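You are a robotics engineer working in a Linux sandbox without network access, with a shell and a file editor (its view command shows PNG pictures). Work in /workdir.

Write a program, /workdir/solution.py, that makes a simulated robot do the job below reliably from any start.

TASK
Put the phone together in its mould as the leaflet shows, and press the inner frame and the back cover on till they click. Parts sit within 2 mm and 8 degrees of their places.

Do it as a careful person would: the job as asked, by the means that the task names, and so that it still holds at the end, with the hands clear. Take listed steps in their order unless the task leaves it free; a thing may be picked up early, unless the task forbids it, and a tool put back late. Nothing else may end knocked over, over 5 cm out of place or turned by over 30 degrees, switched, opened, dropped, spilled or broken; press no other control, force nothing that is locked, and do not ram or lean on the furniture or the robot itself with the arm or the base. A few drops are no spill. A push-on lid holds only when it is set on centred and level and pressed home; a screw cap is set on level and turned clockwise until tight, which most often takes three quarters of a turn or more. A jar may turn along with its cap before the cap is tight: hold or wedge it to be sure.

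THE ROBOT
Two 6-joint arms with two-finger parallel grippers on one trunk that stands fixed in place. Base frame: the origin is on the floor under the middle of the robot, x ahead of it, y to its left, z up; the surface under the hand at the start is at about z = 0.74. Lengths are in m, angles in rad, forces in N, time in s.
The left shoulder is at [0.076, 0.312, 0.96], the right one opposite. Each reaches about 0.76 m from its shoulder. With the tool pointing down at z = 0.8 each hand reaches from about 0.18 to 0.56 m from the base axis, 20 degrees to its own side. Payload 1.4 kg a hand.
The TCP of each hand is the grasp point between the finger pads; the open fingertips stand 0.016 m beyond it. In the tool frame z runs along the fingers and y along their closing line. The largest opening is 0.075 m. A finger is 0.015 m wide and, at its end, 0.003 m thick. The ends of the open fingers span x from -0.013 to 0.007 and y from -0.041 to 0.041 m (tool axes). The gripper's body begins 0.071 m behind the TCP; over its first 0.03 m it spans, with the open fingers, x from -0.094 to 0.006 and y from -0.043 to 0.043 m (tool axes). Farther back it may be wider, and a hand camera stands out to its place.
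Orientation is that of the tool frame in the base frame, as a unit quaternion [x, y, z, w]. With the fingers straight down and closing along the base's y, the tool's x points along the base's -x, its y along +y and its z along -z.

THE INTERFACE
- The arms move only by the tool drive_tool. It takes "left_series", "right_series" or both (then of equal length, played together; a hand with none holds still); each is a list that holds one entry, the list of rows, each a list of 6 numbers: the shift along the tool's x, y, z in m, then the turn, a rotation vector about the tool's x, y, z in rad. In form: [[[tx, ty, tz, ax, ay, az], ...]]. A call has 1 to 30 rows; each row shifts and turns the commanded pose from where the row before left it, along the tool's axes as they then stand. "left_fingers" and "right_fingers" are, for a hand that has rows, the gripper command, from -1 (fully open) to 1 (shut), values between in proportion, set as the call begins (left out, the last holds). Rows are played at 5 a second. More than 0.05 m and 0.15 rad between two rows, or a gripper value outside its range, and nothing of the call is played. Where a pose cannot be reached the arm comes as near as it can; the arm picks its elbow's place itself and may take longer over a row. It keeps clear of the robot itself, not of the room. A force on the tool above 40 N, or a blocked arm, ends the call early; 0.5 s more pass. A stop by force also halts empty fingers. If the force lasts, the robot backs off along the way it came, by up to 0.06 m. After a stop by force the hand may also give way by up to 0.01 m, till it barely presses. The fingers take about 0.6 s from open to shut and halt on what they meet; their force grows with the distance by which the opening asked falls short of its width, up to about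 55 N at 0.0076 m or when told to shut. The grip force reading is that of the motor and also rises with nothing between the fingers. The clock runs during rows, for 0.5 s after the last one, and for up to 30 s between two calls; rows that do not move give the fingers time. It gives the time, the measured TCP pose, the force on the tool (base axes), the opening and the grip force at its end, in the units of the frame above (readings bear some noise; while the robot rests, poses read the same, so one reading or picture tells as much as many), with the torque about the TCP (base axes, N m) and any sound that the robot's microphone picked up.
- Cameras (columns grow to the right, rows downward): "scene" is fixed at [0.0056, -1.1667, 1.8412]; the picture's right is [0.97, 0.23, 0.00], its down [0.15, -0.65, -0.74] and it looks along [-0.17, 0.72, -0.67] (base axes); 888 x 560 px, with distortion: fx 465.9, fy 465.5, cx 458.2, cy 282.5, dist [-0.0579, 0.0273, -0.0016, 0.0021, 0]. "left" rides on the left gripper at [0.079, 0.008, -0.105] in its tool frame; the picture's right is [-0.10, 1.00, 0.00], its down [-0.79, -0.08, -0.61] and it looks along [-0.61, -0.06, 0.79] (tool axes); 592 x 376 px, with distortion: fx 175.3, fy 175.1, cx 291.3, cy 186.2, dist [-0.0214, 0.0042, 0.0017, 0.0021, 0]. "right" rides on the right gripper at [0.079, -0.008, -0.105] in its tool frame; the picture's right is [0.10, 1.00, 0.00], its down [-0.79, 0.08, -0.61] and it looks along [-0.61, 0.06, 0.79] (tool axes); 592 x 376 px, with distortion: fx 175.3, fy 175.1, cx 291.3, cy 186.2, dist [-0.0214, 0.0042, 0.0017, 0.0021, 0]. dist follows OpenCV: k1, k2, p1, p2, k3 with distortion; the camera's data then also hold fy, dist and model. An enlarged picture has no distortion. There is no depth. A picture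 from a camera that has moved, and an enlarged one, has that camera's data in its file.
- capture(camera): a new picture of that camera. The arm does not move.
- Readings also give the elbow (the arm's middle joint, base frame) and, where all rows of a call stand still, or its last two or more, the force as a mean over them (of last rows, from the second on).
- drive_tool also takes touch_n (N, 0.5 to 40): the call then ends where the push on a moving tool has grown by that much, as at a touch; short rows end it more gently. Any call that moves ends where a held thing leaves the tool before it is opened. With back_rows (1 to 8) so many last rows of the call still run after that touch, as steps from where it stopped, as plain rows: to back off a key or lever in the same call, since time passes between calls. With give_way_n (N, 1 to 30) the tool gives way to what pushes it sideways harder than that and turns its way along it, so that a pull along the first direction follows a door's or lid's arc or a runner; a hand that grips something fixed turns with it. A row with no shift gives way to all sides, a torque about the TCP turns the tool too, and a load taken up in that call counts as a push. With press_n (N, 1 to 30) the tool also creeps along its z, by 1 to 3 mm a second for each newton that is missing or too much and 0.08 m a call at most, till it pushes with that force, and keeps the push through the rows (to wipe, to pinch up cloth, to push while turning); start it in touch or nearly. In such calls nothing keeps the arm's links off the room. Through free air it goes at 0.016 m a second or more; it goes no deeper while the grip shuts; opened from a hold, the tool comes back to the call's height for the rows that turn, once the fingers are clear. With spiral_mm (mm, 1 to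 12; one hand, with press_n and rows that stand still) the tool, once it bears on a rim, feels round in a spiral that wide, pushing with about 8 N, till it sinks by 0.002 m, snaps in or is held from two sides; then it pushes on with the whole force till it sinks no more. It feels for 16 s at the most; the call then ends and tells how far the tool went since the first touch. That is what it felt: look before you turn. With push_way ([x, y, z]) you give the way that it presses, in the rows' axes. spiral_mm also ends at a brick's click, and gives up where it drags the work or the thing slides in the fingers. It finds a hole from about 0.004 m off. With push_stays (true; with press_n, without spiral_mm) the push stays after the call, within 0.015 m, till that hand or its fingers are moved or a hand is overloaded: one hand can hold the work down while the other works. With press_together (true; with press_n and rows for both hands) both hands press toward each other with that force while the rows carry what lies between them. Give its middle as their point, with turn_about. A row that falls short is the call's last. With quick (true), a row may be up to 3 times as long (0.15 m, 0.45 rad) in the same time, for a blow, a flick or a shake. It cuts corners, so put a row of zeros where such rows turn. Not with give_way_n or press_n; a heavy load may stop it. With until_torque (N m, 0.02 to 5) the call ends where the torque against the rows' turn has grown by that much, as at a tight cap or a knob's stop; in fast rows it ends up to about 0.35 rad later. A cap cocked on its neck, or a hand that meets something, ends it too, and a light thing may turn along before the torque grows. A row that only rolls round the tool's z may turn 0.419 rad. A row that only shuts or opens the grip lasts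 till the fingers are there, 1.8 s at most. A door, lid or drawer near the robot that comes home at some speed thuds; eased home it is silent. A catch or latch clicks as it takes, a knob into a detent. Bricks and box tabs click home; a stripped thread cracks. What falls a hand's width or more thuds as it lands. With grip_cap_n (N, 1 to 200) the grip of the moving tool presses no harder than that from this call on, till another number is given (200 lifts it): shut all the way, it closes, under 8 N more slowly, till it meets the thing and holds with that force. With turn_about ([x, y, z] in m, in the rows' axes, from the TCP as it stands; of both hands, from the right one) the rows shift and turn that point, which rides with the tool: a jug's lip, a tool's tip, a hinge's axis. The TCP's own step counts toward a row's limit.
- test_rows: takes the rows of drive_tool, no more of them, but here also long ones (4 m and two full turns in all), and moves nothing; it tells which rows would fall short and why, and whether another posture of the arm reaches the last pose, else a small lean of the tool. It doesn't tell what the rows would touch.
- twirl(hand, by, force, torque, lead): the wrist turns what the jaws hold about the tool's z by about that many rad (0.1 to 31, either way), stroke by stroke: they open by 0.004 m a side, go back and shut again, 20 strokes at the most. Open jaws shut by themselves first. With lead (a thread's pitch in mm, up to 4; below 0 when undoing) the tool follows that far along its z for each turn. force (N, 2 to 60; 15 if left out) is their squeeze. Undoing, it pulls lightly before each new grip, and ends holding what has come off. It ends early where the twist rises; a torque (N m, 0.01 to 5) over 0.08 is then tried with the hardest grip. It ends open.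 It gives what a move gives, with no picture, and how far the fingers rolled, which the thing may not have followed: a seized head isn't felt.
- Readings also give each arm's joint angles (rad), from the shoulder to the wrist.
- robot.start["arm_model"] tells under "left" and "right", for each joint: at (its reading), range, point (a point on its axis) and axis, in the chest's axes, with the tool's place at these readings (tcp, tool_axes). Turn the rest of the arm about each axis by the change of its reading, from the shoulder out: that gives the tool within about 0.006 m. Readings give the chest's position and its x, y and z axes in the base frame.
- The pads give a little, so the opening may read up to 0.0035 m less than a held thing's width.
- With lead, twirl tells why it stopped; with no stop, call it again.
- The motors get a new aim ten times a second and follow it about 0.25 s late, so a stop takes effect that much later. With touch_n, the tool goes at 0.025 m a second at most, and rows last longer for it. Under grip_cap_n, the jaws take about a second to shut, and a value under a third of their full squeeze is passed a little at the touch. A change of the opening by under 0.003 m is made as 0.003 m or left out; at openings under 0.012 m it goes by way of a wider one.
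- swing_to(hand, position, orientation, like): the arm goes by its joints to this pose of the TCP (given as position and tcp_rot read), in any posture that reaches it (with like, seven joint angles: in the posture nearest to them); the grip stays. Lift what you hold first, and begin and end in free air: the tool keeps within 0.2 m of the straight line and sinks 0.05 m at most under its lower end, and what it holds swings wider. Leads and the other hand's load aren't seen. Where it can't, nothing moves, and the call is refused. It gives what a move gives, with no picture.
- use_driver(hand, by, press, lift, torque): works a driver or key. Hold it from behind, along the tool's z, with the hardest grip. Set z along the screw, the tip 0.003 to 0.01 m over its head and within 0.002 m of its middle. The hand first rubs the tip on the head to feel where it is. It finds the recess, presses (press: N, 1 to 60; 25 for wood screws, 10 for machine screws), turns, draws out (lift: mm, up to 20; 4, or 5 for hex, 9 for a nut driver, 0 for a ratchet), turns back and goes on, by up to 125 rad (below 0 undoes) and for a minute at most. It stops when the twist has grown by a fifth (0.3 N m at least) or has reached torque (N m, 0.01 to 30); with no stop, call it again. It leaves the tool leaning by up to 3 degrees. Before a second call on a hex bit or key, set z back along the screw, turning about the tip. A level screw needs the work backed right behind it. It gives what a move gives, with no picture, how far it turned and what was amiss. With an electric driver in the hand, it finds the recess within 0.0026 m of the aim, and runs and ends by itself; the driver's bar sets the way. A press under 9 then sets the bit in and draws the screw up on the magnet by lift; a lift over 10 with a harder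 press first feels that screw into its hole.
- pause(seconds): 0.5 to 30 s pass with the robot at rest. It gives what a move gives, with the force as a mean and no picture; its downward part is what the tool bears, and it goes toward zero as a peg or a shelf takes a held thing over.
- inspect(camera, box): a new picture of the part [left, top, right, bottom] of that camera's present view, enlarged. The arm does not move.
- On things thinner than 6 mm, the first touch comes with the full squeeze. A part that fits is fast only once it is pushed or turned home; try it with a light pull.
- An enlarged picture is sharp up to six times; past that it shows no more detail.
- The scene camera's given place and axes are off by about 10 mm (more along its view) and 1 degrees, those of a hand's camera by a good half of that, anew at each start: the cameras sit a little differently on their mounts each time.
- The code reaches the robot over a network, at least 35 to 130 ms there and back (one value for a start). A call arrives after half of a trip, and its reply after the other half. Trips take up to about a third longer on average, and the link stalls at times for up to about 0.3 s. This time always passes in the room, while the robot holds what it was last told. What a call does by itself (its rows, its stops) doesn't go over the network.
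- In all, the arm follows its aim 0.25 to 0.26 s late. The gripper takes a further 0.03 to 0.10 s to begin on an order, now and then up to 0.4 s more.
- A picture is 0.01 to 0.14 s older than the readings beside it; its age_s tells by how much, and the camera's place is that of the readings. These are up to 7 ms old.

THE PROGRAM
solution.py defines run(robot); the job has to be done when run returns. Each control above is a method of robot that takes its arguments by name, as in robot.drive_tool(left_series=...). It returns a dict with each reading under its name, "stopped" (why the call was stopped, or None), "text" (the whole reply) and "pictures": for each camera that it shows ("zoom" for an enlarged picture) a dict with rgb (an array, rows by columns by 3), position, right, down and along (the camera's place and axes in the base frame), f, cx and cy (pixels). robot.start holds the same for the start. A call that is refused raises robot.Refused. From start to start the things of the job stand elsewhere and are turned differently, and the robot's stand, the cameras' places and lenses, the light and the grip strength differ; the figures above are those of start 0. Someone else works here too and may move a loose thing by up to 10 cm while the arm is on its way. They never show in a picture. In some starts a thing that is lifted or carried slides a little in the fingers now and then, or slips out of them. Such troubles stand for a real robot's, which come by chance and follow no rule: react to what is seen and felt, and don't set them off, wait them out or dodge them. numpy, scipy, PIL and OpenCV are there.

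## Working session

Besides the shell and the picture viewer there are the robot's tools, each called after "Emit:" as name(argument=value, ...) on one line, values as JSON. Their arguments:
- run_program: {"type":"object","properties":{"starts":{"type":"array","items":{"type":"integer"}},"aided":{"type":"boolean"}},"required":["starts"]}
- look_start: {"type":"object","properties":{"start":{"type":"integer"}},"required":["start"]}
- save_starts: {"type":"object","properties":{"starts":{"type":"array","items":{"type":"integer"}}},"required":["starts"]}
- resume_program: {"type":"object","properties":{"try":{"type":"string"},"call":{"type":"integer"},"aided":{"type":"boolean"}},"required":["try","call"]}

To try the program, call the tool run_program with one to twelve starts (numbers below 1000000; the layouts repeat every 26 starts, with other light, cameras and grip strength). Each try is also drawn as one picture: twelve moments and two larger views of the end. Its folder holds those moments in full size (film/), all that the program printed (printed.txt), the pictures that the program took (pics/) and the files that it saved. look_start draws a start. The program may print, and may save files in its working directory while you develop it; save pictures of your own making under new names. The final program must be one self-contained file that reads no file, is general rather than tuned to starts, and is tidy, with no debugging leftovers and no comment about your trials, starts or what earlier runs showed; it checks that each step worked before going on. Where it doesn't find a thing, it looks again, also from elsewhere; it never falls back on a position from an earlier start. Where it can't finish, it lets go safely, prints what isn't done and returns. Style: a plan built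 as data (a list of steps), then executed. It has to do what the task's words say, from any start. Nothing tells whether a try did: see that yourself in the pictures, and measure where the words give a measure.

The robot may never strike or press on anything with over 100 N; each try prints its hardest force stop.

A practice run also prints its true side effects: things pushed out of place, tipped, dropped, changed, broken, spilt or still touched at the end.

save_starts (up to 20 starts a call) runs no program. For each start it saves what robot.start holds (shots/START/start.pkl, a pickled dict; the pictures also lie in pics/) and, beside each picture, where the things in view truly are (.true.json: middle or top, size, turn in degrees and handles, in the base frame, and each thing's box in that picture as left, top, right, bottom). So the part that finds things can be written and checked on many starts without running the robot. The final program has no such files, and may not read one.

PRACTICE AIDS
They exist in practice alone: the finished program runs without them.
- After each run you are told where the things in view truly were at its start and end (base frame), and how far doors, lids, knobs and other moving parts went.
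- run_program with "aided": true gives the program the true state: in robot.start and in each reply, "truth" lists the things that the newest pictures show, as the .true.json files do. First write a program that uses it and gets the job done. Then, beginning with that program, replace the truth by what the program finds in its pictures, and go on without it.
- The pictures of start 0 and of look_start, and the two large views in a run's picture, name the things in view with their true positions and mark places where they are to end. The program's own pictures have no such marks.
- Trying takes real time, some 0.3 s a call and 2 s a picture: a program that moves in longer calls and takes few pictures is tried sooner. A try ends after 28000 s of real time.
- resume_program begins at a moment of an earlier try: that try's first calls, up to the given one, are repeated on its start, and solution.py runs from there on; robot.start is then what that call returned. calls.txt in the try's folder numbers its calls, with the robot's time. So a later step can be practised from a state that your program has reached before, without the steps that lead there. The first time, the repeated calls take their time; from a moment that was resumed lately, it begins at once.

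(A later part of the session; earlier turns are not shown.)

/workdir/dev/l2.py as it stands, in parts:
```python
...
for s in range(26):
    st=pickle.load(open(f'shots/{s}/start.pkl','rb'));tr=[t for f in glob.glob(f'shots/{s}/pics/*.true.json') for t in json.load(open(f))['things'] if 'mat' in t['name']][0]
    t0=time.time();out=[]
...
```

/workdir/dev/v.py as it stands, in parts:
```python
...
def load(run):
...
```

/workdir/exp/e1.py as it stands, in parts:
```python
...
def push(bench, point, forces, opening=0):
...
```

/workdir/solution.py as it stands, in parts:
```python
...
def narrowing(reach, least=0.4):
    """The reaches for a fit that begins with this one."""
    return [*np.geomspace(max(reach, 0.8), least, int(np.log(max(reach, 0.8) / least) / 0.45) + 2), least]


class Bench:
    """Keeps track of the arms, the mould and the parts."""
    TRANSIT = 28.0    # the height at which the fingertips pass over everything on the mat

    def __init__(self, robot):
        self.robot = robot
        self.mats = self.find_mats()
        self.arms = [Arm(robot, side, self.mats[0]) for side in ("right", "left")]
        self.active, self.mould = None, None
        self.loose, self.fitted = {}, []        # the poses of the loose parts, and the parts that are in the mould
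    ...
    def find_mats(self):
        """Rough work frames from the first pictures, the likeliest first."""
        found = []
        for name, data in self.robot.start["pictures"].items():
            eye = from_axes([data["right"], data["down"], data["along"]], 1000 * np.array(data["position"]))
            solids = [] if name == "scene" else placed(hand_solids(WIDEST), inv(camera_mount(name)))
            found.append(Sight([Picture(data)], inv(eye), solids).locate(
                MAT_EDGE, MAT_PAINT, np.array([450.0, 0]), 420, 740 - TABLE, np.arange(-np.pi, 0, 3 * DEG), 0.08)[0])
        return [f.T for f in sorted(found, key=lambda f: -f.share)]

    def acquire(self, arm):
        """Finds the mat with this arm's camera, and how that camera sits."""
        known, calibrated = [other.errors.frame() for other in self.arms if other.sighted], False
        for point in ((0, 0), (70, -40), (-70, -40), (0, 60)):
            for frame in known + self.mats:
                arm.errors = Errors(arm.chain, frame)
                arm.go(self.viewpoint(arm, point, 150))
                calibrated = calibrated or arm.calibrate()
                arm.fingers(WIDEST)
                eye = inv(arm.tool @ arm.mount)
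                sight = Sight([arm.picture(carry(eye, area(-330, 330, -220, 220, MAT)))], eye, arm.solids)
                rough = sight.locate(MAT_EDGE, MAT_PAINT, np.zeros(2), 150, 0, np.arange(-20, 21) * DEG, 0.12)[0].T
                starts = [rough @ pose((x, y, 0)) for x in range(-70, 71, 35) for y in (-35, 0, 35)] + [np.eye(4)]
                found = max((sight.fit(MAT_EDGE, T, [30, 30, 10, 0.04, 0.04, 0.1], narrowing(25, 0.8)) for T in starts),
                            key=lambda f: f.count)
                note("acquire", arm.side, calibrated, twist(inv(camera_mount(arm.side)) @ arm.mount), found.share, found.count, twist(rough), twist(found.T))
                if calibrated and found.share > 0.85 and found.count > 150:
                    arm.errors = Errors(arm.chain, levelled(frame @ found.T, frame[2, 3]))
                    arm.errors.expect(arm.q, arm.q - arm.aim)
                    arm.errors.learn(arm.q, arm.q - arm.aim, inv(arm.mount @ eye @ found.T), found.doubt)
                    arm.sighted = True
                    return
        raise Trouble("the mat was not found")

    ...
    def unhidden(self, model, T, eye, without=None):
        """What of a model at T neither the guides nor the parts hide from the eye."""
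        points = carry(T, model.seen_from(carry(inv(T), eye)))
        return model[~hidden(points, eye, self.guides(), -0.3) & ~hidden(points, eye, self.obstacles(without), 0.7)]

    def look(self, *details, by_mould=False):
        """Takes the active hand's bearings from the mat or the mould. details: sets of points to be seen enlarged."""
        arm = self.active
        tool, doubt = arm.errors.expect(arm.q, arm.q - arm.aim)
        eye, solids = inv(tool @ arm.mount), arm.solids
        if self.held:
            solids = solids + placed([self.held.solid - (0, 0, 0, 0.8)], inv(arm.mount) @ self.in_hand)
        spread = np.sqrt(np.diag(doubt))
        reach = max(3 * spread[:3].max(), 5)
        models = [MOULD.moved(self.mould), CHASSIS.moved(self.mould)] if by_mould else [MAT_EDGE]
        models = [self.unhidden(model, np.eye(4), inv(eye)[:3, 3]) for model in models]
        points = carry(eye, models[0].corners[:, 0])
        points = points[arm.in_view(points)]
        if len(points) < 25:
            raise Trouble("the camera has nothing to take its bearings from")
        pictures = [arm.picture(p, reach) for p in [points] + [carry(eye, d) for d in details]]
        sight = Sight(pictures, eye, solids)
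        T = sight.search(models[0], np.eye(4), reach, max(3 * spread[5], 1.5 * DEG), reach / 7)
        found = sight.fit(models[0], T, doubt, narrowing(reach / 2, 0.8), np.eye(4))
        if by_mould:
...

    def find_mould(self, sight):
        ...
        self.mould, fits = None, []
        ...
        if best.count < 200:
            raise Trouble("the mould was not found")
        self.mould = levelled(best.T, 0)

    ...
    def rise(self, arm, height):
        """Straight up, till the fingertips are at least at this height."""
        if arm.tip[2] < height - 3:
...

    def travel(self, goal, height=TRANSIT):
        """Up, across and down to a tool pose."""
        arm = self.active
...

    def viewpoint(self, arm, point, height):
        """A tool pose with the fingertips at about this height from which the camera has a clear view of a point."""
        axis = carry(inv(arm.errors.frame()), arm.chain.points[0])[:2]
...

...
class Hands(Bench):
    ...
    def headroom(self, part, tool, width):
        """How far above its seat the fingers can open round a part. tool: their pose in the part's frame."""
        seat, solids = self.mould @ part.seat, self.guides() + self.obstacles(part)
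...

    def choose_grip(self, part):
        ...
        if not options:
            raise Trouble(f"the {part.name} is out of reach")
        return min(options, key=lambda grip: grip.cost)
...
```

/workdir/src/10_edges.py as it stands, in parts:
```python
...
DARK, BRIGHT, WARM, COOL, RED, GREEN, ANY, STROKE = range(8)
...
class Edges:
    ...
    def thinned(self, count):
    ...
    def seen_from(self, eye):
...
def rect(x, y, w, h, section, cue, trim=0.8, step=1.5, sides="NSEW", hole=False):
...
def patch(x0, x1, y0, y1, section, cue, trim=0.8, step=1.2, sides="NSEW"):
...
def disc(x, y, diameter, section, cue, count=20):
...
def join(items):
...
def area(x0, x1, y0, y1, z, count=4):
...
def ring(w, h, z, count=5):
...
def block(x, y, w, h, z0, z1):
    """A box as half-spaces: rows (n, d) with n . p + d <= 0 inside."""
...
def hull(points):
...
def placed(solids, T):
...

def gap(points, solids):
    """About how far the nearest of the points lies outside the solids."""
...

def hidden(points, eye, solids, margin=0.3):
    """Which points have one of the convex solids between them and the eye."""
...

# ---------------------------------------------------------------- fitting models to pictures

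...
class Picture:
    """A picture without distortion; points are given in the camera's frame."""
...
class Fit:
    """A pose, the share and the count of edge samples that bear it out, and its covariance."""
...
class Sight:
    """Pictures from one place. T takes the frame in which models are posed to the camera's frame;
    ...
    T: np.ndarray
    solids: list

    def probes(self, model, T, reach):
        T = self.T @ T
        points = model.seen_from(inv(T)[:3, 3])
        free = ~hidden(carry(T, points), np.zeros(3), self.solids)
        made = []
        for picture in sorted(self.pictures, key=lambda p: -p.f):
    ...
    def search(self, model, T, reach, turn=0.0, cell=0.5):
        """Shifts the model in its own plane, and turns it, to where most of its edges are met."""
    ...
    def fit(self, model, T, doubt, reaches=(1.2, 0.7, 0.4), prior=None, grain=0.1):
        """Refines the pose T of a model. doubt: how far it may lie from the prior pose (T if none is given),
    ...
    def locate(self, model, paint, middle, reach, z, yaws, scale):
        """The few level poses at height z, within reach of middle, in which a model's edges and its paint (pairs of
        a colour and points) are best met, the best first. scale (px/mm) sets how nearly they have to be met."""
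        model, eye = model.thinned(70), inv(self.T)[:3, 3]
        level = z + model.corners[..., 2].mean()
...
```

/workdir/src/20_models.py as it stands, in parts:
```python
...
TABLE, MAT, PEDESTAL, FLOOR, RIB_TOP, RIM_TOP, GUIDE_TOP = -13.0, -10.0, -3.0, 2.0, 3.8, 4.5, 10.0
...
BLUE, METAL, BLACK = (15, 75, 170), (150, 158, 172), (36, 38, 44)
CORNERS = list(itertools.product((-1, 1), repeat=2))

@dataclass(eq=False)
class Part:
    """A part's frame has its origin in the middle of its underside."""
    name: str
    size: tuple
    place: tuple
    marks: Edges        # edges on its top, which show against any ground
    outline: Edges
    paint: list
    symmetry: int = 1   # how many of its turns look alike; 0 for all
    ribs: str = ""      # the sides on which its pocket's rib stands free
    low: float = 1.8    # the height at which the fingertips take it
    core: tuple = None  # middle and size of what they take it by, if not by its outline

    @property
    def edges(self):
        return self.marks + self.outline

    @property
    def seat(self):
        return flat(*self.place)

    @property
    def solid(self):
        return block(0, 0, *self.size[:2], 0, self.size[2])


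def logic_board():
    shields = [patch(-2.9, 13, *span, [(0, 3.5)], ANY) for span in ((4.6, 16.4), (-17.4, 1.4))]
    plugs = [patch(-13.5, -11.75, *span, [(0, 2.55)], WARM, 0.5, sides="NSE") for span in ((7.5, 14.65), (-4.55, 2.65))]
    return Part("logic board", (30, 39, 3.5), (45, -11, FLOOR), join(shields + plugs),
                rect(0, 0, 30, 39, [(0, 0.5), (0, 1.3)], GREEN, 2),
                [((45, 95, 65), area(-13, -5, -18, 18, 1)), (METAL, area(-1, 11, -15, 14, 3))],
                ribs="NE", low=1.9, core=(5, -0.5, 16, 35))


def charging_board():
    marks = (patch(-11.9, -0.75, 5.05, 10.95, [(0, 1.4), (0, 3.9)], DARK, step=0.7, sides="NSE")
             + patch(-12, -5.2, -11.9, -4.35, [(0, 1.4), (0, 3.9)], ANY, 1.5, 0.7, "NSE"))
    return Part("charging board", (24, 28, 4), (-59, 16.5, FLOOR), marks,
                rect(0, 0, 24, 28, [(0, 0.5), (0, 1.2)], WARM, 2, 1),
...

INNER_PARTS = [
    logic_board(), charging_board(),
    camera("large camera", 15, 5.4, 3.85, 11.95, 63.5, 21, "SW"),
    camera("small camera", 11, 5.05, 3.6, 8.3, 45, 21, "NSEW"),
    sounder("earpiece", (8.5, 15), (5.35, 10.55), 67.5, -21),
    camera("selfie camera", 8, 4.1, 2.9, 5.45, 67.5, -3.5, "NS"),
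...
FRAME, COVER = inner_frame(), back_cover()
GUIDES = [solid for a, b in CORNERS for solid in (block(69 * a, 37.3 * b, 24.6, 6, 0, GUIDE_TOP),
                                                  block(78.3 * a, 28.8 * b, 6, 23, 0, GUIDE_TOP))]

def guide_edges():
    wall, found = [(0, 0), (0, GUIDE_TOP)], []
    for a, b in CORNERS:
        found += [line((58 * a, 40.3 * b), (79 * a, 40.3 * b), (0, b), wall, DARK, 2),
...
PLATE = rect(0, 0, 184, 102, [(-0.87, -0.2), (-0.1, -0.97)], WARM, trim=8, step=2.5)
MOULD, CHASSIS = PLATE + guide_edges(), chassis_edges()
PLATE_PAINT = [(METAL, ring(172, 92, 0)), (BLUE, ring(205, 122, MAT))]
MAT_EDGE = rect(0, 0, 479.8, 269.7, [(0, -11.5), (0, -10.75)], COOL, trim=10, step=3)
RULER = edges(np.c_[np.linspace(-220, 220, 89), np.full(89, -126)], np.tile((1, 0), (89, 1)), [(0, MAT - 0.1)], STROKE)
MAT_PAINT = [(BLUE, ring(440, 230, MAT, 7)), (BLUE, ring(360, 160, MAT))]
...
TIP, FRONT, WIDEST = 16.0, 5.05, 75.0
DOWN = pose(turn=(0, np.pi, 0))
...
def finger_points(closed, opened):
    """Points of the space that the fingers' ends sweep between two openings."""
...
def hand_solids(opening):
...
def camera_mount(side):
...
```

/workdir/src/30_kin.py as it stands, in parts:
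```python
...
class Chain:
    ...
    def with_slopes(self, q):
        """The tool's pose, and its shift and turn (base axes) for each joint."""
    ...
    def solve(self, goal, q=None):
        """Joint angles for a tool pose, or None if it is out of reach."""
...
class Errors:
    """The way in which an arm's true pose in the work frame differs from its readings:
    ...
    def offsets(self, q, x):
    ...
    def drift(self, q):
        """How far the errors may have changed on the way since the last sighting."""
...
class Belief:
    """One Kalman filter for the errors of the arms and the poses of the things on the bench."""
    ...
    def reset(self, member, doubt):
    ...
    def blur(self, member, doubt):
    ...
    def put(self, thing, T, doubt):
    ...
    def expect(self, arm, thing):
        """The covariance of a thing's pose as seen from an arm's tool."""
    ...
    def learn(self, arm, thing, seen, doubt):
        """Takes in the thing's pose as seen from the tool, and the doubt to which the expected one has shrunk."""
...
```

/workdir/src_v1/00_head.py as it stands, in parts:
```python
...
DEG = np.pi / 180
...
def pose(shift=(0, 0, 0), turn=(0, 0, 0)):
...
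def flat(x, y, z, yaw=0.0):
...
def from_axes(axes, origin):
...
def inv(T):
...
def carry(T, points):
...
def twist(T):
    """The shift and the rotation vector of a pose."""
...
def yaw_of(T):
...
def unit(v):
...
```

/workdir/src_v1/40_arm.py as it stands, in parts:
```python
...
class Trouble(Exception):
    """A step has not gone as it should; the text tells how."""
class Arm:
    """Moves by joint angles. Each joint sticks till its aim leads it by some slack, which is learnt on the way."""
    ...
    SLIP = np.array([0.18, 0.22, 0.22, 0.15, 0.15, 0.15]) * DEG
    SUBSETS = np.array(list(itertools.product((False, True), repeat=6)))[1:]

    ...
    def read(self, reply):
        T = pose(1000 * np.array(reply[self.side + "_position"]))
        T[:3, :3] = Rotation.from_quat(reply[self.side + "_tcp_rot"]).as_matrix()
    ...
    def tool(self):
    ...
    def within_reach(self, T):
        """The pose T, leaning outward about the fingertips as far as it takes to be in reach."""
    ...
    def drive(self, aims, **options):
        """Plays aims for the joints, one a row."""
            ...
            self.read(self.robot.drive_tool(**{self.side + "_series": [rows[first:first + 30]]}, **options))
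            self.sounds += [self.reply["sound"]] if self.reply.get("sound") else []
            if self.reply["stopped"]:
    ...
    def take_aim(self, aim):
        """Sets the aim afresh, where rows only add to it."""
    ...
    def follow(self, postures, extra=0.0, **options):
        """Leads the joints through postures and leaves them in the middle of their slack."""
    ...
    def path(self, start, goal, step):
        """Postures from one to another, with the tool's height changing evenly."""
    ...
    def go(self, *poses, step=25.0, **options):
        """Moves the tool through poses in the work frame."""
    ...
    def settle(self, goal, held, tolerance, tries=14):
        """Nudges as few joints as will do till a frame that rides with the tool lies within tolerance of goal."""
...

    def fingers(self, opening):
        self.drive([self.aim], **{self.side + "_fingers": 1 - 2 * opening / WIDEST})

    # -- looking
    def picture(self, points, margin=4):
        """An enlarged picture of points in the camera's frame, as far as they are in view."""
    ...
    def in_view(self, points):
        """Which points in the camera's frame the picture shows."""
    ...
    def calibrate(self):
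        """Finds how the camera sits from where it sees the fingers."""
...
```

```bash
cd /workdir; python3 - <<'E'
import re
p='src/10_edges.py';s=open(p).read()
old=s[s.index('def gap(points, solids):'):s.index('def hidden(')]
new='''def lift_over(points, blocks, beside, above):
    """How far the points have to rise to clear upright blocks by these margins."""
    blocks = np.array(blocks)
    outside = blocks[..., :3] @ points.T + blocks[..., 3:]
    return np.where(outside[:, :4].max(1) < beside, above - outside[:, 4], 0).max()


'''
s=s.replace(old,new)
s=s.replace('''    solids: list

    def probes''','''    solids: list

    @property
    def eye(self):
        return inv(self.T)[:3, 3]

    def probes''')
s=s.replace("model, eye = model.thinned(70), inv(self.T)[:3, 3]","model, eye = model.thinned(70), self.eye")
open(p,'w').write(s)

p='src/20_models.py';s=open(p).read()
a=s.index('@dataclass(eq=False)');b=s.index('INNER_PARTS = [')
s=s[:a]+'''@dataclass(eq=False)
class Part:
    """A part's frame has its origin in the middle of its underside."""
    name: str
    size: tuple
    place: tuple
    paint: list
    marks: Edges           # the edges that show against any ground
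    outline: Edges = None  # those that its pocket hides
    symmetry: int = 1      # how many of its turns look alike; 0 for all
    ribs: str = ""         # the sides on which its pocket's rib stands free
    low: float = 0.7       # the height at which the fingertips take it
    core: tuple = None     # middle, size and top of what they take it by

    def __post_init__(self):
        self.core = self.core or (0, 0, *self.size)
        self.edges = self.marks + self.outline if self.outline else self.marks
        self.seat, self.solid = flat(*self.place), block(*self.core[:4], 0, self.size[2])

    def box(self, margin=0.0):
        w, h = np.array(self.size[:2]) / 2 + margin
        return np.r_[area(-w, w, -h, h, 0, 2), area(-w, w, -h, h, self.size[2], 2)]


def logic_board():
    shields = [patch(-2.9, 13, *span, [(0, 3.5)], ANY) for span in ((4.6, 16.4), (-17.4, 1.4))]
    plugs = [patch(-13.5, -11.75, *span, [(0, 2.55)], WARM, 0.5, sides="NSE") for span in ((7.5, 14.65), (-4.55, 2.65))]
    return Part("logic board", (30, 39, 3.5), (45, -11, FLOOR),
                [((45, 95, 65), area(-13, -5, -18, 18, 1)), (METAL, area(-1, 11, -15, 14, 3))],
                join(shields + plugs), rect(0, 0, 30, 39, [(0, 0.5), (0, 1.3)], GREEN, 2),
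                ribs="NE", low=1.8, core=(5, -0.5, 16, 34, 3.5))


def charging_board():
    marks = (patch(-11.9, -0.75, 5.05, 10.95, [(0, 1.4), (0, 3.9)], DARK, step=0.7, sides="NSE")
             + patch(-12, -5.2, -11.9, -4.35, [(0, 1.4), (0, 3.9)], ANY, 1.5, 0.7, "NSE"))
    return Part("charging board", (24, 28, 4), (-59, 16.5, FLOOR),
                [((190, 140, 50), area(1, 10, -12, 12, 1)), (BLACK, area(-10, -2, 6.5, 9.5, 4, 2))],
                marks, rect(0, 0, 24, 28, [(0, 0.5), (0, 1.2)], WARM, 2, 1),
                ribs="S", low=1.8, core=(-6.5, -0.6, 11, 23, 3.9))


def camera(name, width, height, can, lens, x, y, ribs):
    marks = (disc(0, 0, lens, [(0, can + 0.2), (0, height)], DARK, 32)
             + rect(0, 0, width - 0.2, width - 0.2, [(0, can)], ANY, step=width / 14))
    return Part(name, (width, width, height), (x, y, FLOOR),
                [(BLACK, ring(0.58 * lens, 0.58 * lens, height, 3)), (METAL, ring(0.78 * width, 0.78 * width, can, 2))],
                marks, symmetry=4, ribs=ribs, low=can / 5 - 0.1, core=(0, 0, width, width, can))


def sounder(name, size, plate, x, y):
    return Part(name, (*size, 4), (x, y, FLOOR),
                [(BLACK, ring(*np.add(size, plate) / 2, 4)), (METAL, ring(*np.multiply(plate, 0.6), 4, 3))],
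                rect(0, 0, *plate, [(0, 4)], BRIGHT, 1.3, sum(plate) / 35),
                rect(0, 0, *size, [(0, 0.4), (0, 3.6)], DARK, 1.2, sum(size) / 30), symmetry=2, ribs="N")


def motor():
    return Part("motor", (10, 10, 4), (-59, -4.7, FLOOR), [((145, 35, 35), area(-2, 2, -2, 2, 4))],
                disc(0, 0, 7.6, [(0, 4)], RED, 32) + disc(0, 0, 10.05, [(0, 3.55)], ANY, 32), symmetry=0, ribs="EW")


def battery():
    marks = patch(-5.37, 25, -22.5, -13.44, [(0, 3.95)], BRIGHT) + rect(33, 9, 4, 36, [(0, 4)], WARM, 0, 1, "W")
    outline = (rect(-2, 0, 66, 55.6, [(0, 0.3), (0, 3.7)], DARK, 2, 2, "NSW")
               + rect(33, 0, 4, 56, [(0, 0), (0, 4)], WARM, 2, 2, "E"))
    return Part("battery", (70, 56, 4), (-8, 0, FLOOR),
                [(BLACK, area(-31, 27, -9, 24, 4)), ((190, 165, 50), area(33, 33, 0, 25, 4))], marks, outline)


def inner_frame():
    contacts = [rect(x, y, 3.25, 2.3, [(0, 4)], WARM, 0.5, 1) for x in (-68, -50, 67.5) for y in (-5.8, -25.8)]
    outline = (rect(0, 0, 150, 68, [(0, 0.5), (0, 3.3)], DARK, 9, 3)
               + rect(-8.27, 0, 71.8, 64.9, [(0, 3), (0, 3.8)], DARK, 7, 3, "EW", True))
    return Part("inner frame", (150, 68, 4), (0, 0, 4.0),
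                [((42, 48, 90), np.r_[area(-71, -48, 0, 28, 4), area(31, 70, 5, 9, 4)]),
                 ((105, 112, 150), area(38, 55, -21, -2, 4))],
                join(contacts) + patch(34.6, 58.7, -24.8, 1.2, [(0, 4)], BRIGHT), outline, low=0.5)


def back_cover():
    marks = (patch(34.67, 72.4, 9.68, 30.4, [(0, 1.5), (0, 3.4)], ANY, 4.5)
             + disc(45, 21, 9, [(0, 3.6)], BRIGHT) + disc(63.5, 21, 12.15, [(0, 3.6)], BRIGHT)
             + rect(0, 0, 150, 68, [(0, 0), (0, 1.5)], WARM, 9, 2.5))
    return Part("back cover", (150, 68, 1.5), (0, 0, 7.5),
                [((200, 105, 60), area(-68, 68, -28, 4, 1.5, 5)), (BLACK, area(53, 55, 12, 29, 3.4, 3))], marks, low=-1.2)


'''+s[b:]
s=s.replace('''

def guide_edges():''','''WALLS = ([block(0, 0, 184, 102, MAT, 0), block(0, 0, 150, 68, 0, RIB_TOP)]
         + [block(0, 33 * side, 150, 2, 0, RIM_TOP) for side in (-1, 1)]
         + [block(74 * side, 0, 2, 68, 0, RIM_TOP) for side in (-1, 1)])
GROUND = [block(0, 0, 480, 270, TABLE, MAT), block(0, 0, 4000, 4000, TABLE - 20, TABLE)]


def guide_edges():''')
open(p,'w').write(s)

p='src/40_arm.py';s=open(p).read()
s=s.replace('''[self.reply["sound"]] if self.reply.get("sound") else []''','''[self.reply["heard"]] if self.reply.get("heard") else []''')
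s=s.replace('''    def fingers(self, opening):
        self.drive([self.aim], **{self.side + "_fingers": 1 - 2 * opening / WIDEST})
''','''    def push(self, point, forces):
        """From a touch, bears down on a point with one force after the other till something snaps, and eases off."""
        q, self.sounds = self.q, []
        T, slopes = self.chain.with_slopes(q + self.errors.offsets(q, self.errors.x))
        down = np.array([0, 0, -1.0])
        give = slopes.T @ np.r_[down, np.cross(carry(self.errors.frame(), point) - T[:3, 3], down)] / self.STIFFNESS
        rest, last = q + self.slack.mean(0), 0
        for force in forces:
            self.drive([rest + give * f for f in (*np.linspace(last, force, 5)[1:], force, force)])
            last = force
            if self.sounds:
                break
        self.drive([rest + give * f for f in np.linspace(last, 0, 6)[1:]])
        return any("snap" in sound or "click" in sound for sound in self.sounds)

    def fingers(self, opening):
        if abs(opening - self.opening) > 0.5:
            self.drive([self.aim], **{self.side + "_fingers": 1 - 2 * opening / WIDEST}, grip_cap_n=200)

    def grip(self):
        """Shuts the fingers gently, then firmly."""
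        for force in self.SQUEEZE:
            self.drive([self.aim], **{self.side + "_fingers": 1}, grip_cap_n=force)
''')
s=s.replace('''    SUBSETS =''','''    SQUEEZE = (6, 25)
    SUBSETS =''')
open(p,'w').write(s)
E
cat > src/50_bench.py <<'E'


# ---------------------------------------------------------------- the bench as the cameras see it

def raised(T, height):
    return pose((0, 0, height)) @ T


def levelled(T, z):
    return flat(*T[:2, 3], z, yaw_of(T))


def narrowing(reach, least=0.4):
    """The reaches for a fit that begins with this one."""
    return [*np.geomspace(max(reach, 0.8), least, int(np.log(max(reach, 0.8) / least) / 0.45) + 2), least]


class Bench:
    """Keeps track of the arms, the mould and the parts."""
    TRANSIT = 21.0    # the height at which the fingertips pass over everything on the mat

    def __init__(self, robot):
        self.robot, self.belief = robot, Belief()
        self.poses = self.belief.poses
        self.belief.put("mat", np.eye(4), np.zeros(6))
        self.mats = self.find_mats()
        self.arms = [Arm(robot, side, self.mats[0]) for side in ("right", "left")]
        self.active, self.mould_known, self.was_low = None, False, False
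        self.loose, self.fitted, self.stands = set(), set(), {}
        self.held, self.in_hand = None, None    # the part in the active hand and its pose in the tool's frame

    @property
    def mould(self):
        return self.poses["mould"]

    def seat(self, part):
        return self.mould @ part.seat

    def over_mould(self, point, margin=0.0):
        return self.mould_known and (np.abs(carry(inv(self.mould), point)[:2]) < (75 + margin, 34 + margin)).all()

    def part_solids(self, without=None):
        poses = {**{part: self.seat(part) for part in self.fitted}, **{part: self.poses[part] for part in self.loose}}
        return [part.solid @ inv(T) for part, T in poses.items() if part is not without]

    def obstacles(self, without=None):
        return GROUND + list(self.stands.values()) + placed(WALLS + GUIDES, self.mould) + self.part_solids(without)

    # -- taking bearings

    def find_mats(self):
        """Rough work frames from the first pictures, the likeliest first."""
        found = []
        for name, data in self.robot.start["pictures"].items():
            eye = from_axes([data["right"], data["down"], data["along"]], 1000 * np.array(data["position"]))
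            solids = [] if name == "scene" else placed(hand_solids(WIDEST), inv(camera_mount(name)))
            found.append(Sight([Picture(data)], inv(eye), solids).locate(
                MAT_EDGE, MAT_PAINT, np.array([450.0, 0]), 420, 740 - TABLE, np.arange(-np.pi, 0, 3 * DEG), 0.08)[0])
        return [f.T for f in sorted(found, key=lambda f: -f.share)]

    def acquire(self, arm):
        """Finds the mat with this arm's camera, and how that camera sits."""
        known, calibrated = [other.errors.frame() for other in self.arms if other.sighted], False
        for point, frame in itertools.product(((0, 0), (70, -40), (-70, -40), (0, 60)), known + self.mats):
            arm.errors = Errors(arm.chain, frame)
            arm.go(self.viewpoint(arm, point, 150))
            calibrated = calibrated or arm.calibrate()
            arm.fingers(WIDEST)
            eye = inv(arm.tool @ arm.mount)
            sight = Sight([arm.picture(carry(eye, area(-330, 330, -220, 220, MAT)))], eye, arm.solids)
            rough = sight.locate(MAT_EDGE, MAT_PAINT, np.zeros(2), 150, 0, np.arange(-20, 21) * DEG, 0.12)[0].T
            starts = [rough @ pose((x, y, 0)) for x in range(-70, 71, 35) for y in (-35, 0, 35)] + [np.eye(4)]
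            found = max((sight.fit(MAT_EDGE, T, [30, 30, 10, 0.04, 0.04, 0.1], narrowing(25, 0.8), grain=0.5)
                         for T in starts), key=lambda f: f.count)
            if calibrated and found.share > 0.85 and found.count > 150:
                arm.errors, arm.sighted = Errors(arm.chain, levelled(frame @ found.T, frame[2, 3])), True
                self.belief.reset(arm, Errors.DOUBT)
                self.belief.expect(arm, "mat")
                self.belief.learn(arm, "mat", arm.mount @ eye @ found.T, found.doubt)
                return
        raise Trouble("the mat was not found")

    def unhidden(self, model, T, eye, without=None):
        """What of a model at T neither the guides nor the parts hide from the eye."""
        points = carry(T, model.seen_from(carry(inv(T), eye)))
        guides = placed(GUIDES, self.mould) if self.mould_known else []
        return model[~hidden(points, eye, guides, -0.3) & ~hidden(points, eye, self.part_solids(without), 0.7)]

    def observe(self, sight, thing, model, reach, grain=0.1, share=0.5, search=True):
        """Corrects the belief and the sight by a thing that shows within reach of where it is due, if it does."""
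        arm, T = self.active, self.poses[thing]
        model = self.unhidden(model, T, sight.eye, thing)
        if len(model.cues) < 12:
            return False
        doubt, start = self.belief.expect(arm, thing), T
        if search:
            spread = np.sqrt(np.diag(doubt))
            reach = max(3 * spread[:3].max(), reach)
            start = sight.search(model, T, reach, 3 * spread[5], max(reach / 8, 0.3))
            reach = min(reach / 2, 0.5 + model.radius / 20, 2.5)
        found = sight.fit(model, start, doubt, narrowing(reach, 0.45), T, grain)
        if found.share < share or found.count < min(len(model.cues) / 4, 30):
            return False
        self.belief.learn(arm, thing, arm.mount @ sight.T @ found.T, found.doubt)
        sight.T = inv(arm.tool @ arm.mount)
        return True

    def sight(self, model, T, details):
        """Pictures of as much of a model as is in view, and of some sets of points enlarged."""
        arm = self.active
        eye, solids = inv(arm.tool @ arm.mount), arm.solids
        if self.held:
            solids = solids + placed([hull(self.held.box(0.8))], inv(arm.mount) @ self.in_hand)
        points = carry(eye @ T, model.corners[:, 0])
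        points = points[arm.in_view(points)]
        if len(points) < 25:
            raise Trouble("the camera has nothing to take its bearings from")
        return Sight([arm.picture(p, 6) for p in [points] + [carry(eye, d) for d in details]], eye, solids)

    def look(self, *details, target=None, reach=2.0):
        """Takes the active hand's bearings from the mould or the mat, and from a part that lies within reach of its pose."""
        arm = self.active
        self.belief.blur(arm, arm.errors.drift(arm.q))
        middle = self.poses[target][:3, 3] if target else arm.tip
        by_mould = self.over_mould(middle, 17) and arm.tip[2] < 80
        if target:
            details = [carry(self.poses[target], target.box(reach + 2))]
        if self.mould_known:
            low = by_mould and arm.tip[2] < self.TRANSIT - 6
            self.belief.blur("mould", np.array([1, 1, 0, 0, 0, 0.007]) * (0.3 if low or self.was_low else 0.02))
            self.was_low = low
        if by_mould:
            sight = self.sight(MOULD, self.mould, details)
            if not self.observe(sight, "mould", MOULD, 5):
                self.mould_known = False
                raise Trouble("the mould is not where it was")
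            self.observe(sight, "mould", CHASSIS, 0.7, search=False)
            self.observe(sight, "mat", MAT_EDGE, 1, 0.5, 0.7, search=False)
        else:
            sight = self.sight(MAT_EDGE, np.eye(4), details)
            if not self.observe(sight, "mat", MAT_EDGE, 5, 0.5):
                raise Trouble("the mat was not made out")
            if self.mould_known:
                self.observe(sight, "mould", MOULD, 2, 0.2, 0.65)
            self.observe(sight, "mat", RULER, 1.2, 0.2, 0.7, search=False)
        if target:
            self.belief.blur(target, (0.1, 0.1, 0, 0, 0, 0.002))
            if not self.observe(sight, target, target.marks if self.over_mould(middle) else target.edges, reach, 0.15):
                raise Trouble(f"the {target.name} is not where it was")
        sight.solids = arm.solids
        return sight

    def suppose(self, part, T, shift, height, tilt, turn):
        """Starts afresh on a part's pose, with these doubts."""
        self.belief.put(part, T, [shift, shift, height, tilt, tilt, turn if part.symmetry else 0])

    # -- getting about

    def use(self, arm):
        if arm is not self.active:
            self.park()
            self.active = arm
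        if not arm.sighted:
            self.acquire(arm)
        return arm

    def park(self):
        arm, self.active = self.active, None
        if arm:
            if arm.sighted:
                self.rise(arm, 70)
            rest = arm.chain.solve(pose((250, np.sign(arm.chain.points[0, 1]) * 440, 970)) @ DOWN)
            arm.follow(arm.path(arm.at, rest, 40))

    def rise(self, arm, height):
        """Straight up, till the fingertips are at least at this height."""
        if arm.tip[2] < height - 3:
            first = [raised(arm.tool, k) for k in (1.5, 4, 8) if arm.tip[2] + k < min(height - 2, 18)]
            arm.go(*map(arm.within_reach, first + [raised(arm.tool, height - arm.tip[2])]), step=15)

    def travel(self, goal):
        """Up, across and down to a tool pose."""
        arm = self.active
        tip = carry(goal, (0, 0, TIP))
        if np.linalg.norm(tip[:2] - arm.tip[:2]) > 6 or np.linalg.norm(twist(inv(goal) @ arm.tool)[3:]) > 0.1:
            self.rise(arm, self.TRANSIT)
            arm.go(arm.within_reach(raised(goal, max(self.TRANSIT - tip[2], 0))))
            if tip[2] >= self.TRANSIT - 3:
                return
        arm.go(goal, step=7)

    def viewpoint(self, arm, point, height):
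        """A tool pose with the fingertips at about this height from which the camera has a clear view of a point."""
        axis = carry(inv(arm.errors.frame()), arm.chain.points[0])[:2]
        out = np.array(point[:2]) - axis
        distance = np.clip(np.linalg.norm(out) - 0.38 * (height + 121) + 79, 200, 420)
        tilt = max(np.arctan2(np.linalg.norm(out) - distance + 79, height + 121) - 21 * DEG, 0)
        above = flat(*(axis + unit(out) * distance), height + TIP, np.arctan2(out[1], out[0]))
        return arm.within_reach(above @ pose(turn=(0, -0.8 * tilt, 0)) @ DOWN)

    def nearest_arm(self, point):
        frame = next((arm.errors.frame() for arm in self.arms if arm.sighted), self.mats[0])
        return min(self.arms, key=lambda arm: np.linalg.norm((carry(frame, (*point[:2], 0)) - arm.chain.points[0])[:2])
                   - 40 * (arm is self.active))

    # -- finding things

    def survey(self, x, y):
        """A sight of the bench round a point, with that point. It also finds the mould, if that is wanted and there."""
        arm = self.active if self.held else self.use(self.nearest_arm((x, y)))
        self.travel(self.viewpoint(arm, (x, y), 150))
        if not self.held:
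            arm.fingers(WIDEST)
        sight = self.look(*[area(x, x + 115 * a, y, y + 125 * b, PEDESTAL, 2) for a, b in CORNERS])
        if not self.mould_known:
            self.spot_mould(sight, np.array([x, y], float))
        return sight, np.array([x, y], float)

    def spot_mould(self, sight, middle):
        fits, doubt = [], [10, 10, 1, 0.005, 0.005, 0.1]
        rough = sight.locate(PLATE, PLATE_PAINT, middle, 170, 0, np.arange(-np.pi / 2, np.pi / 2, 2 * DEG), 0.3)[0].T
        for T in (rough, rough @ flat(0, 0, 0, np.pi)):
            T = sight.fit(MOULD, T, doubt, narrowing(5, 0.8)).T
            fits.append(sight.fit(MOULD + CHASSIS, T, doubt, (0.7, 0.5, 0.4)))
        if "mould" in self.poses:
            best = max(fits, key=lambda f: np.cos(yaw_of(f.T) - yaw_of(self.mould)))
        else:
            best = max(fits, key=lambda f: f.count)
        if best.count > 150:
            self.belief.put("mould", levelled(best.T, 0), [3, 3, 0, 0, 0, 0.02])
            self.mould_known = self.observe(sight, "mould", MOULD, 2, 0.2, 0.6)

    def find_mould(self):
        for spot in ((0, 0), (-90, -30), (90, -30), (0, 70), (0, -90)):
            if not self.mould_known:
                self.survey(*spot)
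        if not self.mould_known:
            raise Trouble("the mould was not found")

    def candidates(self, part, surveys, turn):
        """Where the part may lie, away from the other parts, the likeliest first."""
        model, found, others = part.edges, [], self.part_solids(part)
        scale = np.clip(30 / model.radius, 0.5, 1.8)
        step, turn = 1.5 / scale / model.radius, min(turn, np.pi / part.symmetry) if part.symmetry else 0
        yaws = yaw_of(self.mould) + np.arange(-turn, turn + step / 2, step)
        paint = part.paint + [(BLUE, ring(part.size[0] + 7, part.size[1] + 7, 0))]
        for (sight, middle), corner in itertools.product(surveys, CORNERS):
            found += [(sight, f) for f in sight.locate(model, paint, middle + 60 * np.array(corner), 62, PEDESTAL, yaws, scale)]
        found = [(sight, f) for sight, f in found if not others or not lift_over(f.T[None, :3, 3], others, 2, 0)]
        fits, doubt = [], [3, 3, 0.5, 0.005, 0.005, 0.05 if part.symmetry else 1e-4]
        for sight, rough in sorted(found, key=lambda pair: -pair[1].share)[:8]:
            start = sight.search(model, rough.T, 1 / scale + 1, 2 * doubt[5], 0.3)
            fine = sight.fit(model, start, doubt, narrowing(1), rough.T)
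            fits.append(Fit(fine.T, (rough.share + fine.share) / 2))
        return sorted(fits, key=lambda f: -f.share)

    def find(self, parts, *rounds):
        """Looks for parts from one set of spots after the other. Gives those that were not found."""
        missing, surveys = sorted(parts, key=lambda part: -np.prod(part.size)), []
        for spots in rounds:
            surveys += [self.survey(*spot) for spot in spots]
            self.find_mould()
            for turn in (12 * DEG, np.pi):
                for part in missing:
                    found = self.candidates(part, surveys, turn)
                    if found and found[0].share > 0.58:
                        self.suppose(part, levelled(found[0].T, PEDESTAL), 1.5, 0, 0, 0.04)
                        self.loose.add(part)
                missing = [part for part in missing if part not in self.loose]
            if not missing:
                break
        return missing

    def examine(self, part, reach):
        """Measures a part from two sides."""
        middle = self.poses[part][:3, 3]
        if not self.active or np.linalg.norm(self.active.tip[:2] - middle[:2]) > max(part.size) / 2 + 8:
            self.travel(self.viewpoint(self.use(self.nearest_arm(middle)), middle, self.TRANSIT + 10))
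        arm = self.active
        self.rise(arm, self.TRANSIT)
        arm.fingers(WIDEST)
        first = unit(self.look(target=part, reach=reach).eye - middle)

        def worth(T):
            eye, marks = T @ arm.mount, part.marks.thinned(30)
            shown = self.unhidden(marks, self.poses[part], eye[:3, 3], part).corners[:, 0]
            share = arm.in_view(carry(inv(eye) @ self.poses[part], shown)).sum() / len(marks.cues)
            ray = unit(eye[:3, 3] - middle)
            return share * ray[2] * min(np.linalg.norm(ray - first), 0.45) * (arm.room(T) > 0.03)
        ways = [(70 * np.cos(a), 70 * np.sin(a), 0) for a in np.arange(0, 360, 30) * DEG]
        self.travel(max((pose(way) @ arm.tool for way in ways), key=worth))
        self.look(target=part, reach=reach / 2)
        return self.poses[part]
E
cat > src/60_job.py <<'E'


# ---------------------------------------------------------------- handling the parts

@dataclass
class Grip:
    """In a part's frame: spot, level between the fingertips with y across the jaws, and the tool's pose there."""
    spot: np.ndarray
    tool: np.ndarray
    width: float
    cost: float
    arm: Arm = None


def leaning(pitch, roll=0.0, width=0.0):
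    """A tool pose over the origin that leans forward and aside, with no fingertip ending above it."""
    return (pose((8 * np.sin(pitch), 0, FRONT * np.sin(pitch) - width / 2 * abs(np.sin(roll))), (roll, 0, 0))
            @ pose(turn=(0, -pitch, 0)) @ pose((0, 0, TIP)) @ DOWN)


def grips(part):
    """All ways of taking a part, each with how awkward it is."""
    x, y, *size = part.core[:4]
    for quarter in range(4):
        length, width = size[quarter % 2], size[1 - quarter % 2]
        if width > WIDEST - 4.5:
            continue
        rolls = (0, -2, 2, -4, 4) if width > 50 else (0,)
        for pitch, roll in itertools.product(range(0, 34, 3), rolls):
            lean = leaning(pitch * DEG, roll * DEG, width)
            for share in np.linspace(-0.4, 0.4, 9):
                spot = flat(x, y, part.low, quarter * np.pi / 2) @ pose((share * length, 0, 0))
                yield Grip(spot, spot @ lean, width, 0.12 * pitch + 0.5 * abs(roll) + 6 * abs(share) + (width > 69))


class Hands(Bench):
    HOVER = 2.6    # how far above its seat a part is let go, if the fingers have room
    SPARE = 4.0    # the least by which the fingers open wider than a part that they go for

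    def lift_at_seat(self, part, tool, width, solids):
        """How far above its seat the fingers can open round a part. tool: their pose in the part's frame."""
        return max(lift_over(carry(self.seat(part) @ tool, finger_points(width, width + 2.5)), solids, 0.6, 0.6), self.HOVER)

    def lying(self, part):
        """The pose of a loose part without its tilt."""
        return levelled(self.poses[part], self.poses[part][2, 3])

    def lift_at_part(self, part, grip, spare, solids):
        points = finger_points(grip.width, min(grip.width + spare, WIDEST))
        return lift_over(carry(self.lying(part) @ grip.tool, points), solids, 0.5, 0.35)

    def choose_grip(self, part):
        options, solids = [], self.obstacles(part)
        for grip in grips(part):
            lift = self.lift_at_part(part, grip, self.SPARE, solids)
            if part.low + lift < part.core[4] - 0.6:
                grip.spot, grip.tool = raised(grip.spot, lift), raised(grip.tool, lift)
                grip.cost += 4 * lift + self.lift_at_seat(part, grip.tool, grip.width, solids)
                options.append(grip)
        best = Grip(None, None, 0, np.inf)
        for grip, arm in itertools.product(sorted(options, key=lambda grip: grip.cost), self.arms):
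            if grip.cost >= best.cost:
                break
            room = np.inf
            for T, height in itertools.product((self.lying(part), self.seat(part)), (15, 0)):
                room = min(room, arm.room(raised(T @ grip.tool, height))) if room > 0.03 else room
            cost = grip.cost + 8 * max(0.25 - room, 0) + 0.3 * (arm is not self.active)
            if room > 0.03 and cost < best.cost:
                best = Grip(grip.spot, grip.tool, grip.width, cost, arm)
        if not best.arm:
            raise Trouble(f"the {part.name} is out of reach")
        return best

    def pick(self, part, grip):
        arm, tips, solids = self.use(grip.arm), inv(grip.tool) @ grip.spot, self.obstacles(part)
        self.travel(raised(self.lying(part) @ grip.tool, self.TRANSIT - self.poses[part][2, 3] - part.low))
        spare = next((s for s in (10, 7) if self.lift_at_part(part, grip, s + 3, solids) < 0.1), self.SPARE)
        arm.fingers(min(grip.width + spare, WIDEST))
        self.look(target=part, reach=5)
        tolerance = np.array([0.7, 0.6, 0.3, min(0.6 / (grip.width + 5), 1.5 * DEG), 1.5 * DEG, min(1.5 / grip.width, 1.5 * DEG)])
        for height in (7, 0):
            goal = raised(self.lying(part) @ grip.spot, height)
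            arm.go(goal @ inv(tips), step=4)
            arm.settle(goal, tips, tolerance * (2 if height else 1))
            self.look(target=part)
        for _ in range(8):
            goal = self.lying(part) @ grip.spot
            if np.abs(arm.miss(goal, tips) / tolerance).max() < 1.4:
                break
            arm.settle(goal, tips, tolerance)
            self.look(target=part)
        T = self.poses[part]
        arm.grip()
        if abs(arm.opening - grip.width + 0.6) > 1.5:
            raise Trouble(f"the fingers did not shut on the {part.name}")
        self.suppose(part, T, 1.5, 0.05, 0.01, 0.04)
        self.look(target=part, reach=3)
        self.held, self.in_hand = part, inv(arm.tool) @ self.poses[part]
        self.loose.remove(part)
        self.rise(arm, self.TRANSIT)
        self.see_held()

    def see_held(self):
        """Takes bearings, and makes sure of how the part sits in the fingers."""
        arm, part = self.active, self.held
        sight = self.look(carry(arm.tool @ self.in_hand, part.box(3)))
        T = arm.tool @ self.in_hand
        doubt = [1, 1, 0.02, 0.003, 0.003, 0.02 if part.symmetry else 1e-4]
        found = sight.fit(part.edges, sight.search(part.edges, T, 2, 0, 0.3), doubt, narrowing(0.8), T)
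        if found.share < 0.4:
            raise Trouble(f"the {part.name} has slipped")
        return found

    def place(self, grip):
        arm, part = self.active, self.held
        self.travel(raised(self.seat(part), self.TRANSIT - part.low - part.place[2]) @ inv(self.in_hand))
        self.see_held()
        height = self.lift_at_seat(part, inv(self.in_hand), grip.width, self.obstacles(part))
        tolerance = np.r_[0.25, 0.25, 0.6, np.clip(1.2 / np.array(part.size[1::-1]), 0.4 * DEG, 2 * DEG),
                          np.clip(0.4 / max(part.size), 0.2 * DEG, 2 * DEG)]
        for above in (4, 0):
            goal = raised(self.seat(part), height + above)
            arm.go(goal @ inv(self.in_hand), step=2 + above / 2)
            arm.settle(goal, self.in_hand, tolerance * (1 + above / 2))
            self.see_held()
        for _ in range(10):
            goal = raised(self.seat(part), height)
            if np.abs(arm.miss(goal, self.in_hand) / tolerance).max() < 1.5:
                break
            arm.settle(goal, self.in_hand, tolerance)
            self.see_held()
        arm.fingers(np.ceil(grip.width + 2))
        self.held = None
        self.fitted.add(part)

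    def offset(self, part):
        """Measures a part in the mould: its pose relative to its seat."""
        self.suppose(part, self.seat(part), 1, 1, min(2 / min(part.size[:2]), 0.15), min(1 / max(part.size), 0.06))
        T = self.examine(part, 3)
        return inv(self.seat(part)) @ T

    def press(self, part):
        options = []
        for arm, quarter, pitch in itertools.product(self.arms, (0, 2), range(0, 31, 3)):
            T = flat(0, 0, part.size[2], quarter * np.pi / 2) @ leaning(pitch * DEG)
            room = min(arm.room(raised(self.seat(part) @ T, height)) for height in (0, 12))
            options.append((0.12 * pitch + 8 * max(0.35 - room, 0) + 0.3 * (arm is not self.active) + 99 * (room < 0), arm, T))
        _, arm, T = min(options, key=lambda option: option[0])
        self.use(arm)
        self.travel(raised(self.seat(part) @ T, 13))
        arm.fingers(part.size[1] - 4.5)
        for _ in range(3):
            self.look()
            goal = raised(self.seat(part) @ T, 4)
            if np.abs(arm.miss(goal, np.eye(4))[:3]).max() < 0.8:
                break
            arm.go(goal, step=3)
            arm.settle(goal, np.eye(4), np.array([0.6, 0.6, 0.6, 0.015, 0.03, 0.02]))
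        arm.go(raised(self.seat(part) @ T, 0.5), step=1.5)
        snapped = arm.push(carry(self.seat(part), (0, 0, part.size[2])), (16, 24, 30, 36))
        self.rise(arm, self.TRANSIT)
        return snapped


def run(robot):
    bench = Hands(robot)
    for arm in bench.arms:
        arm.take_aim(arm.q)
        bench.active = arm
        bench.park()
    parts = INNER_PARTS + [FRAME, COVER]
    bench.find(parts, [(0, 0), (-140, 0), (140, 0)])
    for part in parts:
        try:
            grip = bench.choose_grip(part)
            bench.pick(part, grip)
            bench.place(grip)
            bench.offset(part)
            if part in (FRAME, COVER):
                bench.press(part)
                bench.offset(part)
        except Trouble:
            bench.held = None
            bench.active.fingers(min(bench.active.opening + 5, WIDEST))
            bench.rise(bench.active, 21)
            bench.find_mould()
    bench.park()
E
cat > src/90_dev.py <<'E'



import pickle, time, traceback, copy, base64, zlib
np.set_printoptions(precision=2, suppress=True, linewidth=220)
D6 = np.array([1, 1, 1, 1 / DEG, 1 / DEG, 1 / DEG])
LOG, LOOKS, CALLS, FITS, BENCH, PENDING = [], [], [0], [None], [None], []


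def show(w):
    if isinstance(w, (float, np.floating)):
        return "%.2f" % w
    if isinstance(w, np.ndarray) and w.shape == (6,):
        return "[" + " ".join("%.2f" % v for v in w * D6) + "]"
    if isinstance(w, (list, tuple)):
        return "(" + " ".join(show(v) for v in w) + ")"
    if isinstance(w, Part):
        return w.name
    return str(w)


def note(*words):
    LOG.append(" ".join(show(w) for w in words))
    with open("log.txt", "a") as f:
        f.write(LOG[-1] + "\n")


def around(cls, name):
    def deco(f):
        if hasattr(cls, name):
            inner = getattr(cls, name)
            setattr(cls, name, lambda self, *a, **k: f(lambda: inner(self, *a, **k), self, *a, **k))
    return deco


@around(Sight, "fit")
def _(call, self, model, *a, **k):
    found = call()
    FITS[0] = (model, found, self.T.copy())
    return found


@around(Bench, "__init__")
def _(call, self, robot):
    BENCH[0] = self
    call()


@around(Bench, "sight")
def _(call, self, *a):
    sight, arm = call(), self.active
    LOOKS.append(dict(T=sight.T.copy(), solids=sight.solids, pictures=[
        dict(f=p.f, cx=p.centre[0], cy=p.centre[1], png=cv2.imencode(".jpg", p.rgb.astype(np.uint8), [cv2.IMWRITE_JPEG_QUALITY, 96, cv2.IMWRITE_JPEG_SAMPLING_FACTOR, cv2.IMWRITE_JPEG_SAMPLING_FACTOR_444])[1]) for p in sight.pictures],
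        mount=arm.mount, side=arm.side, opening=arm.opening, q=arm.q, aim=arm.aim, held=self.held and self.held.name, in_hand=self.in_hand,
        fits=[], fitted=[p.name for p in self.fitted], call=CALLS[0]))
    return sight


def keep_fit(name, ok=True):
    if FITS[0] and LOOKS:
        model, found, eye = FITS[0]
        LOOKS[-1]["fits"].append(dict(name=name, ok=ok, model={k: v.astype(np.float32) if v.dtype == float else v for k, v in vars(model).items()} if name not in ("mat", "mould") else None,
                                      found=vars(found), eye=eye))


@around(Bench, "observe")
def _(call, self, sight, thing, model, *a, **k):
    FITS[0] = None
    before = self.poses[thing]
    ok = call()
    name = "rul" if model is RULER else "cha" if model is CHASSIS else show(thing)[:3]
    if FITS[0]:
        keep_fit(show(thing), ok)
        f = FITS[0][1]
        PENDING.append("%s%s %.2f/%d" % ("" if ok else "!", name, f.share, f.count) + (" " + show(twist(self.poses[thing] if ok else f.T)) if isinstance(thing, Part) else ""))
    return ok


@around(Bench, "look")
def _(call, self, *a, **k):
    arm = self.active
    before, mould = arm.tip, self.poses.get("mould")
    PENDING.clear()
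    try:
        return call()
    finally:
        moved = np.linalg.norm((self.mould - mould)[:2, 3]) if mould is not None else 0
        if LOOKS:
            LOOKS[-1].update(tool=arm.tool, mould=self.poses.get("mould"))
        note(f"  L{len(LOOKS) - 1}{arm.side[0]} t{arm.reply['time_s']:.0f} c{CALLS[0]} tip", arm.tip.round(1), "d", (arm.tip - before).round(1), *PENDING, "mould moved %.1f" % moved if moved > .3 else "")


@around(Bench, "acquire")
def _(call, self, arm):
    call()
    note("acquire", arm.side, twist(inv(camera_mount(arm.side)) @ arm.mount), twist(arm.errors.frame()), "c", CALLS[0])


@around(Bench, "spot_mould")
def _(call, self, *a):
    call()
    note("MOULD", self.mould_known, twist(self.mould) if self.mould_known else "")


@around(Bench, "candidates")
def _(call, self, part, surveys, turn):
    found = call()
    note("cand", part, [(f.share, *f.T[:2, 3], yaw_of(f.T) / DEG) for f in found[:3]])
    return found


@around(Hands, "choose_grip")
def _(call, self, part):
    t = time.process_time()
    grip = call()
    lean = twist(inv(grip.spot) @ grip.tool @ DOWN) * D6
    note("PICK", part, grip.arm.side, "spot", twist(grip.spot), "roll/pitch", lean[3:5].round(0), "cost", grip.cost, "cpu", time.process_time() - t, "c", CALLS[0])
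    self.dev_grip = (part, grip)
    return grip


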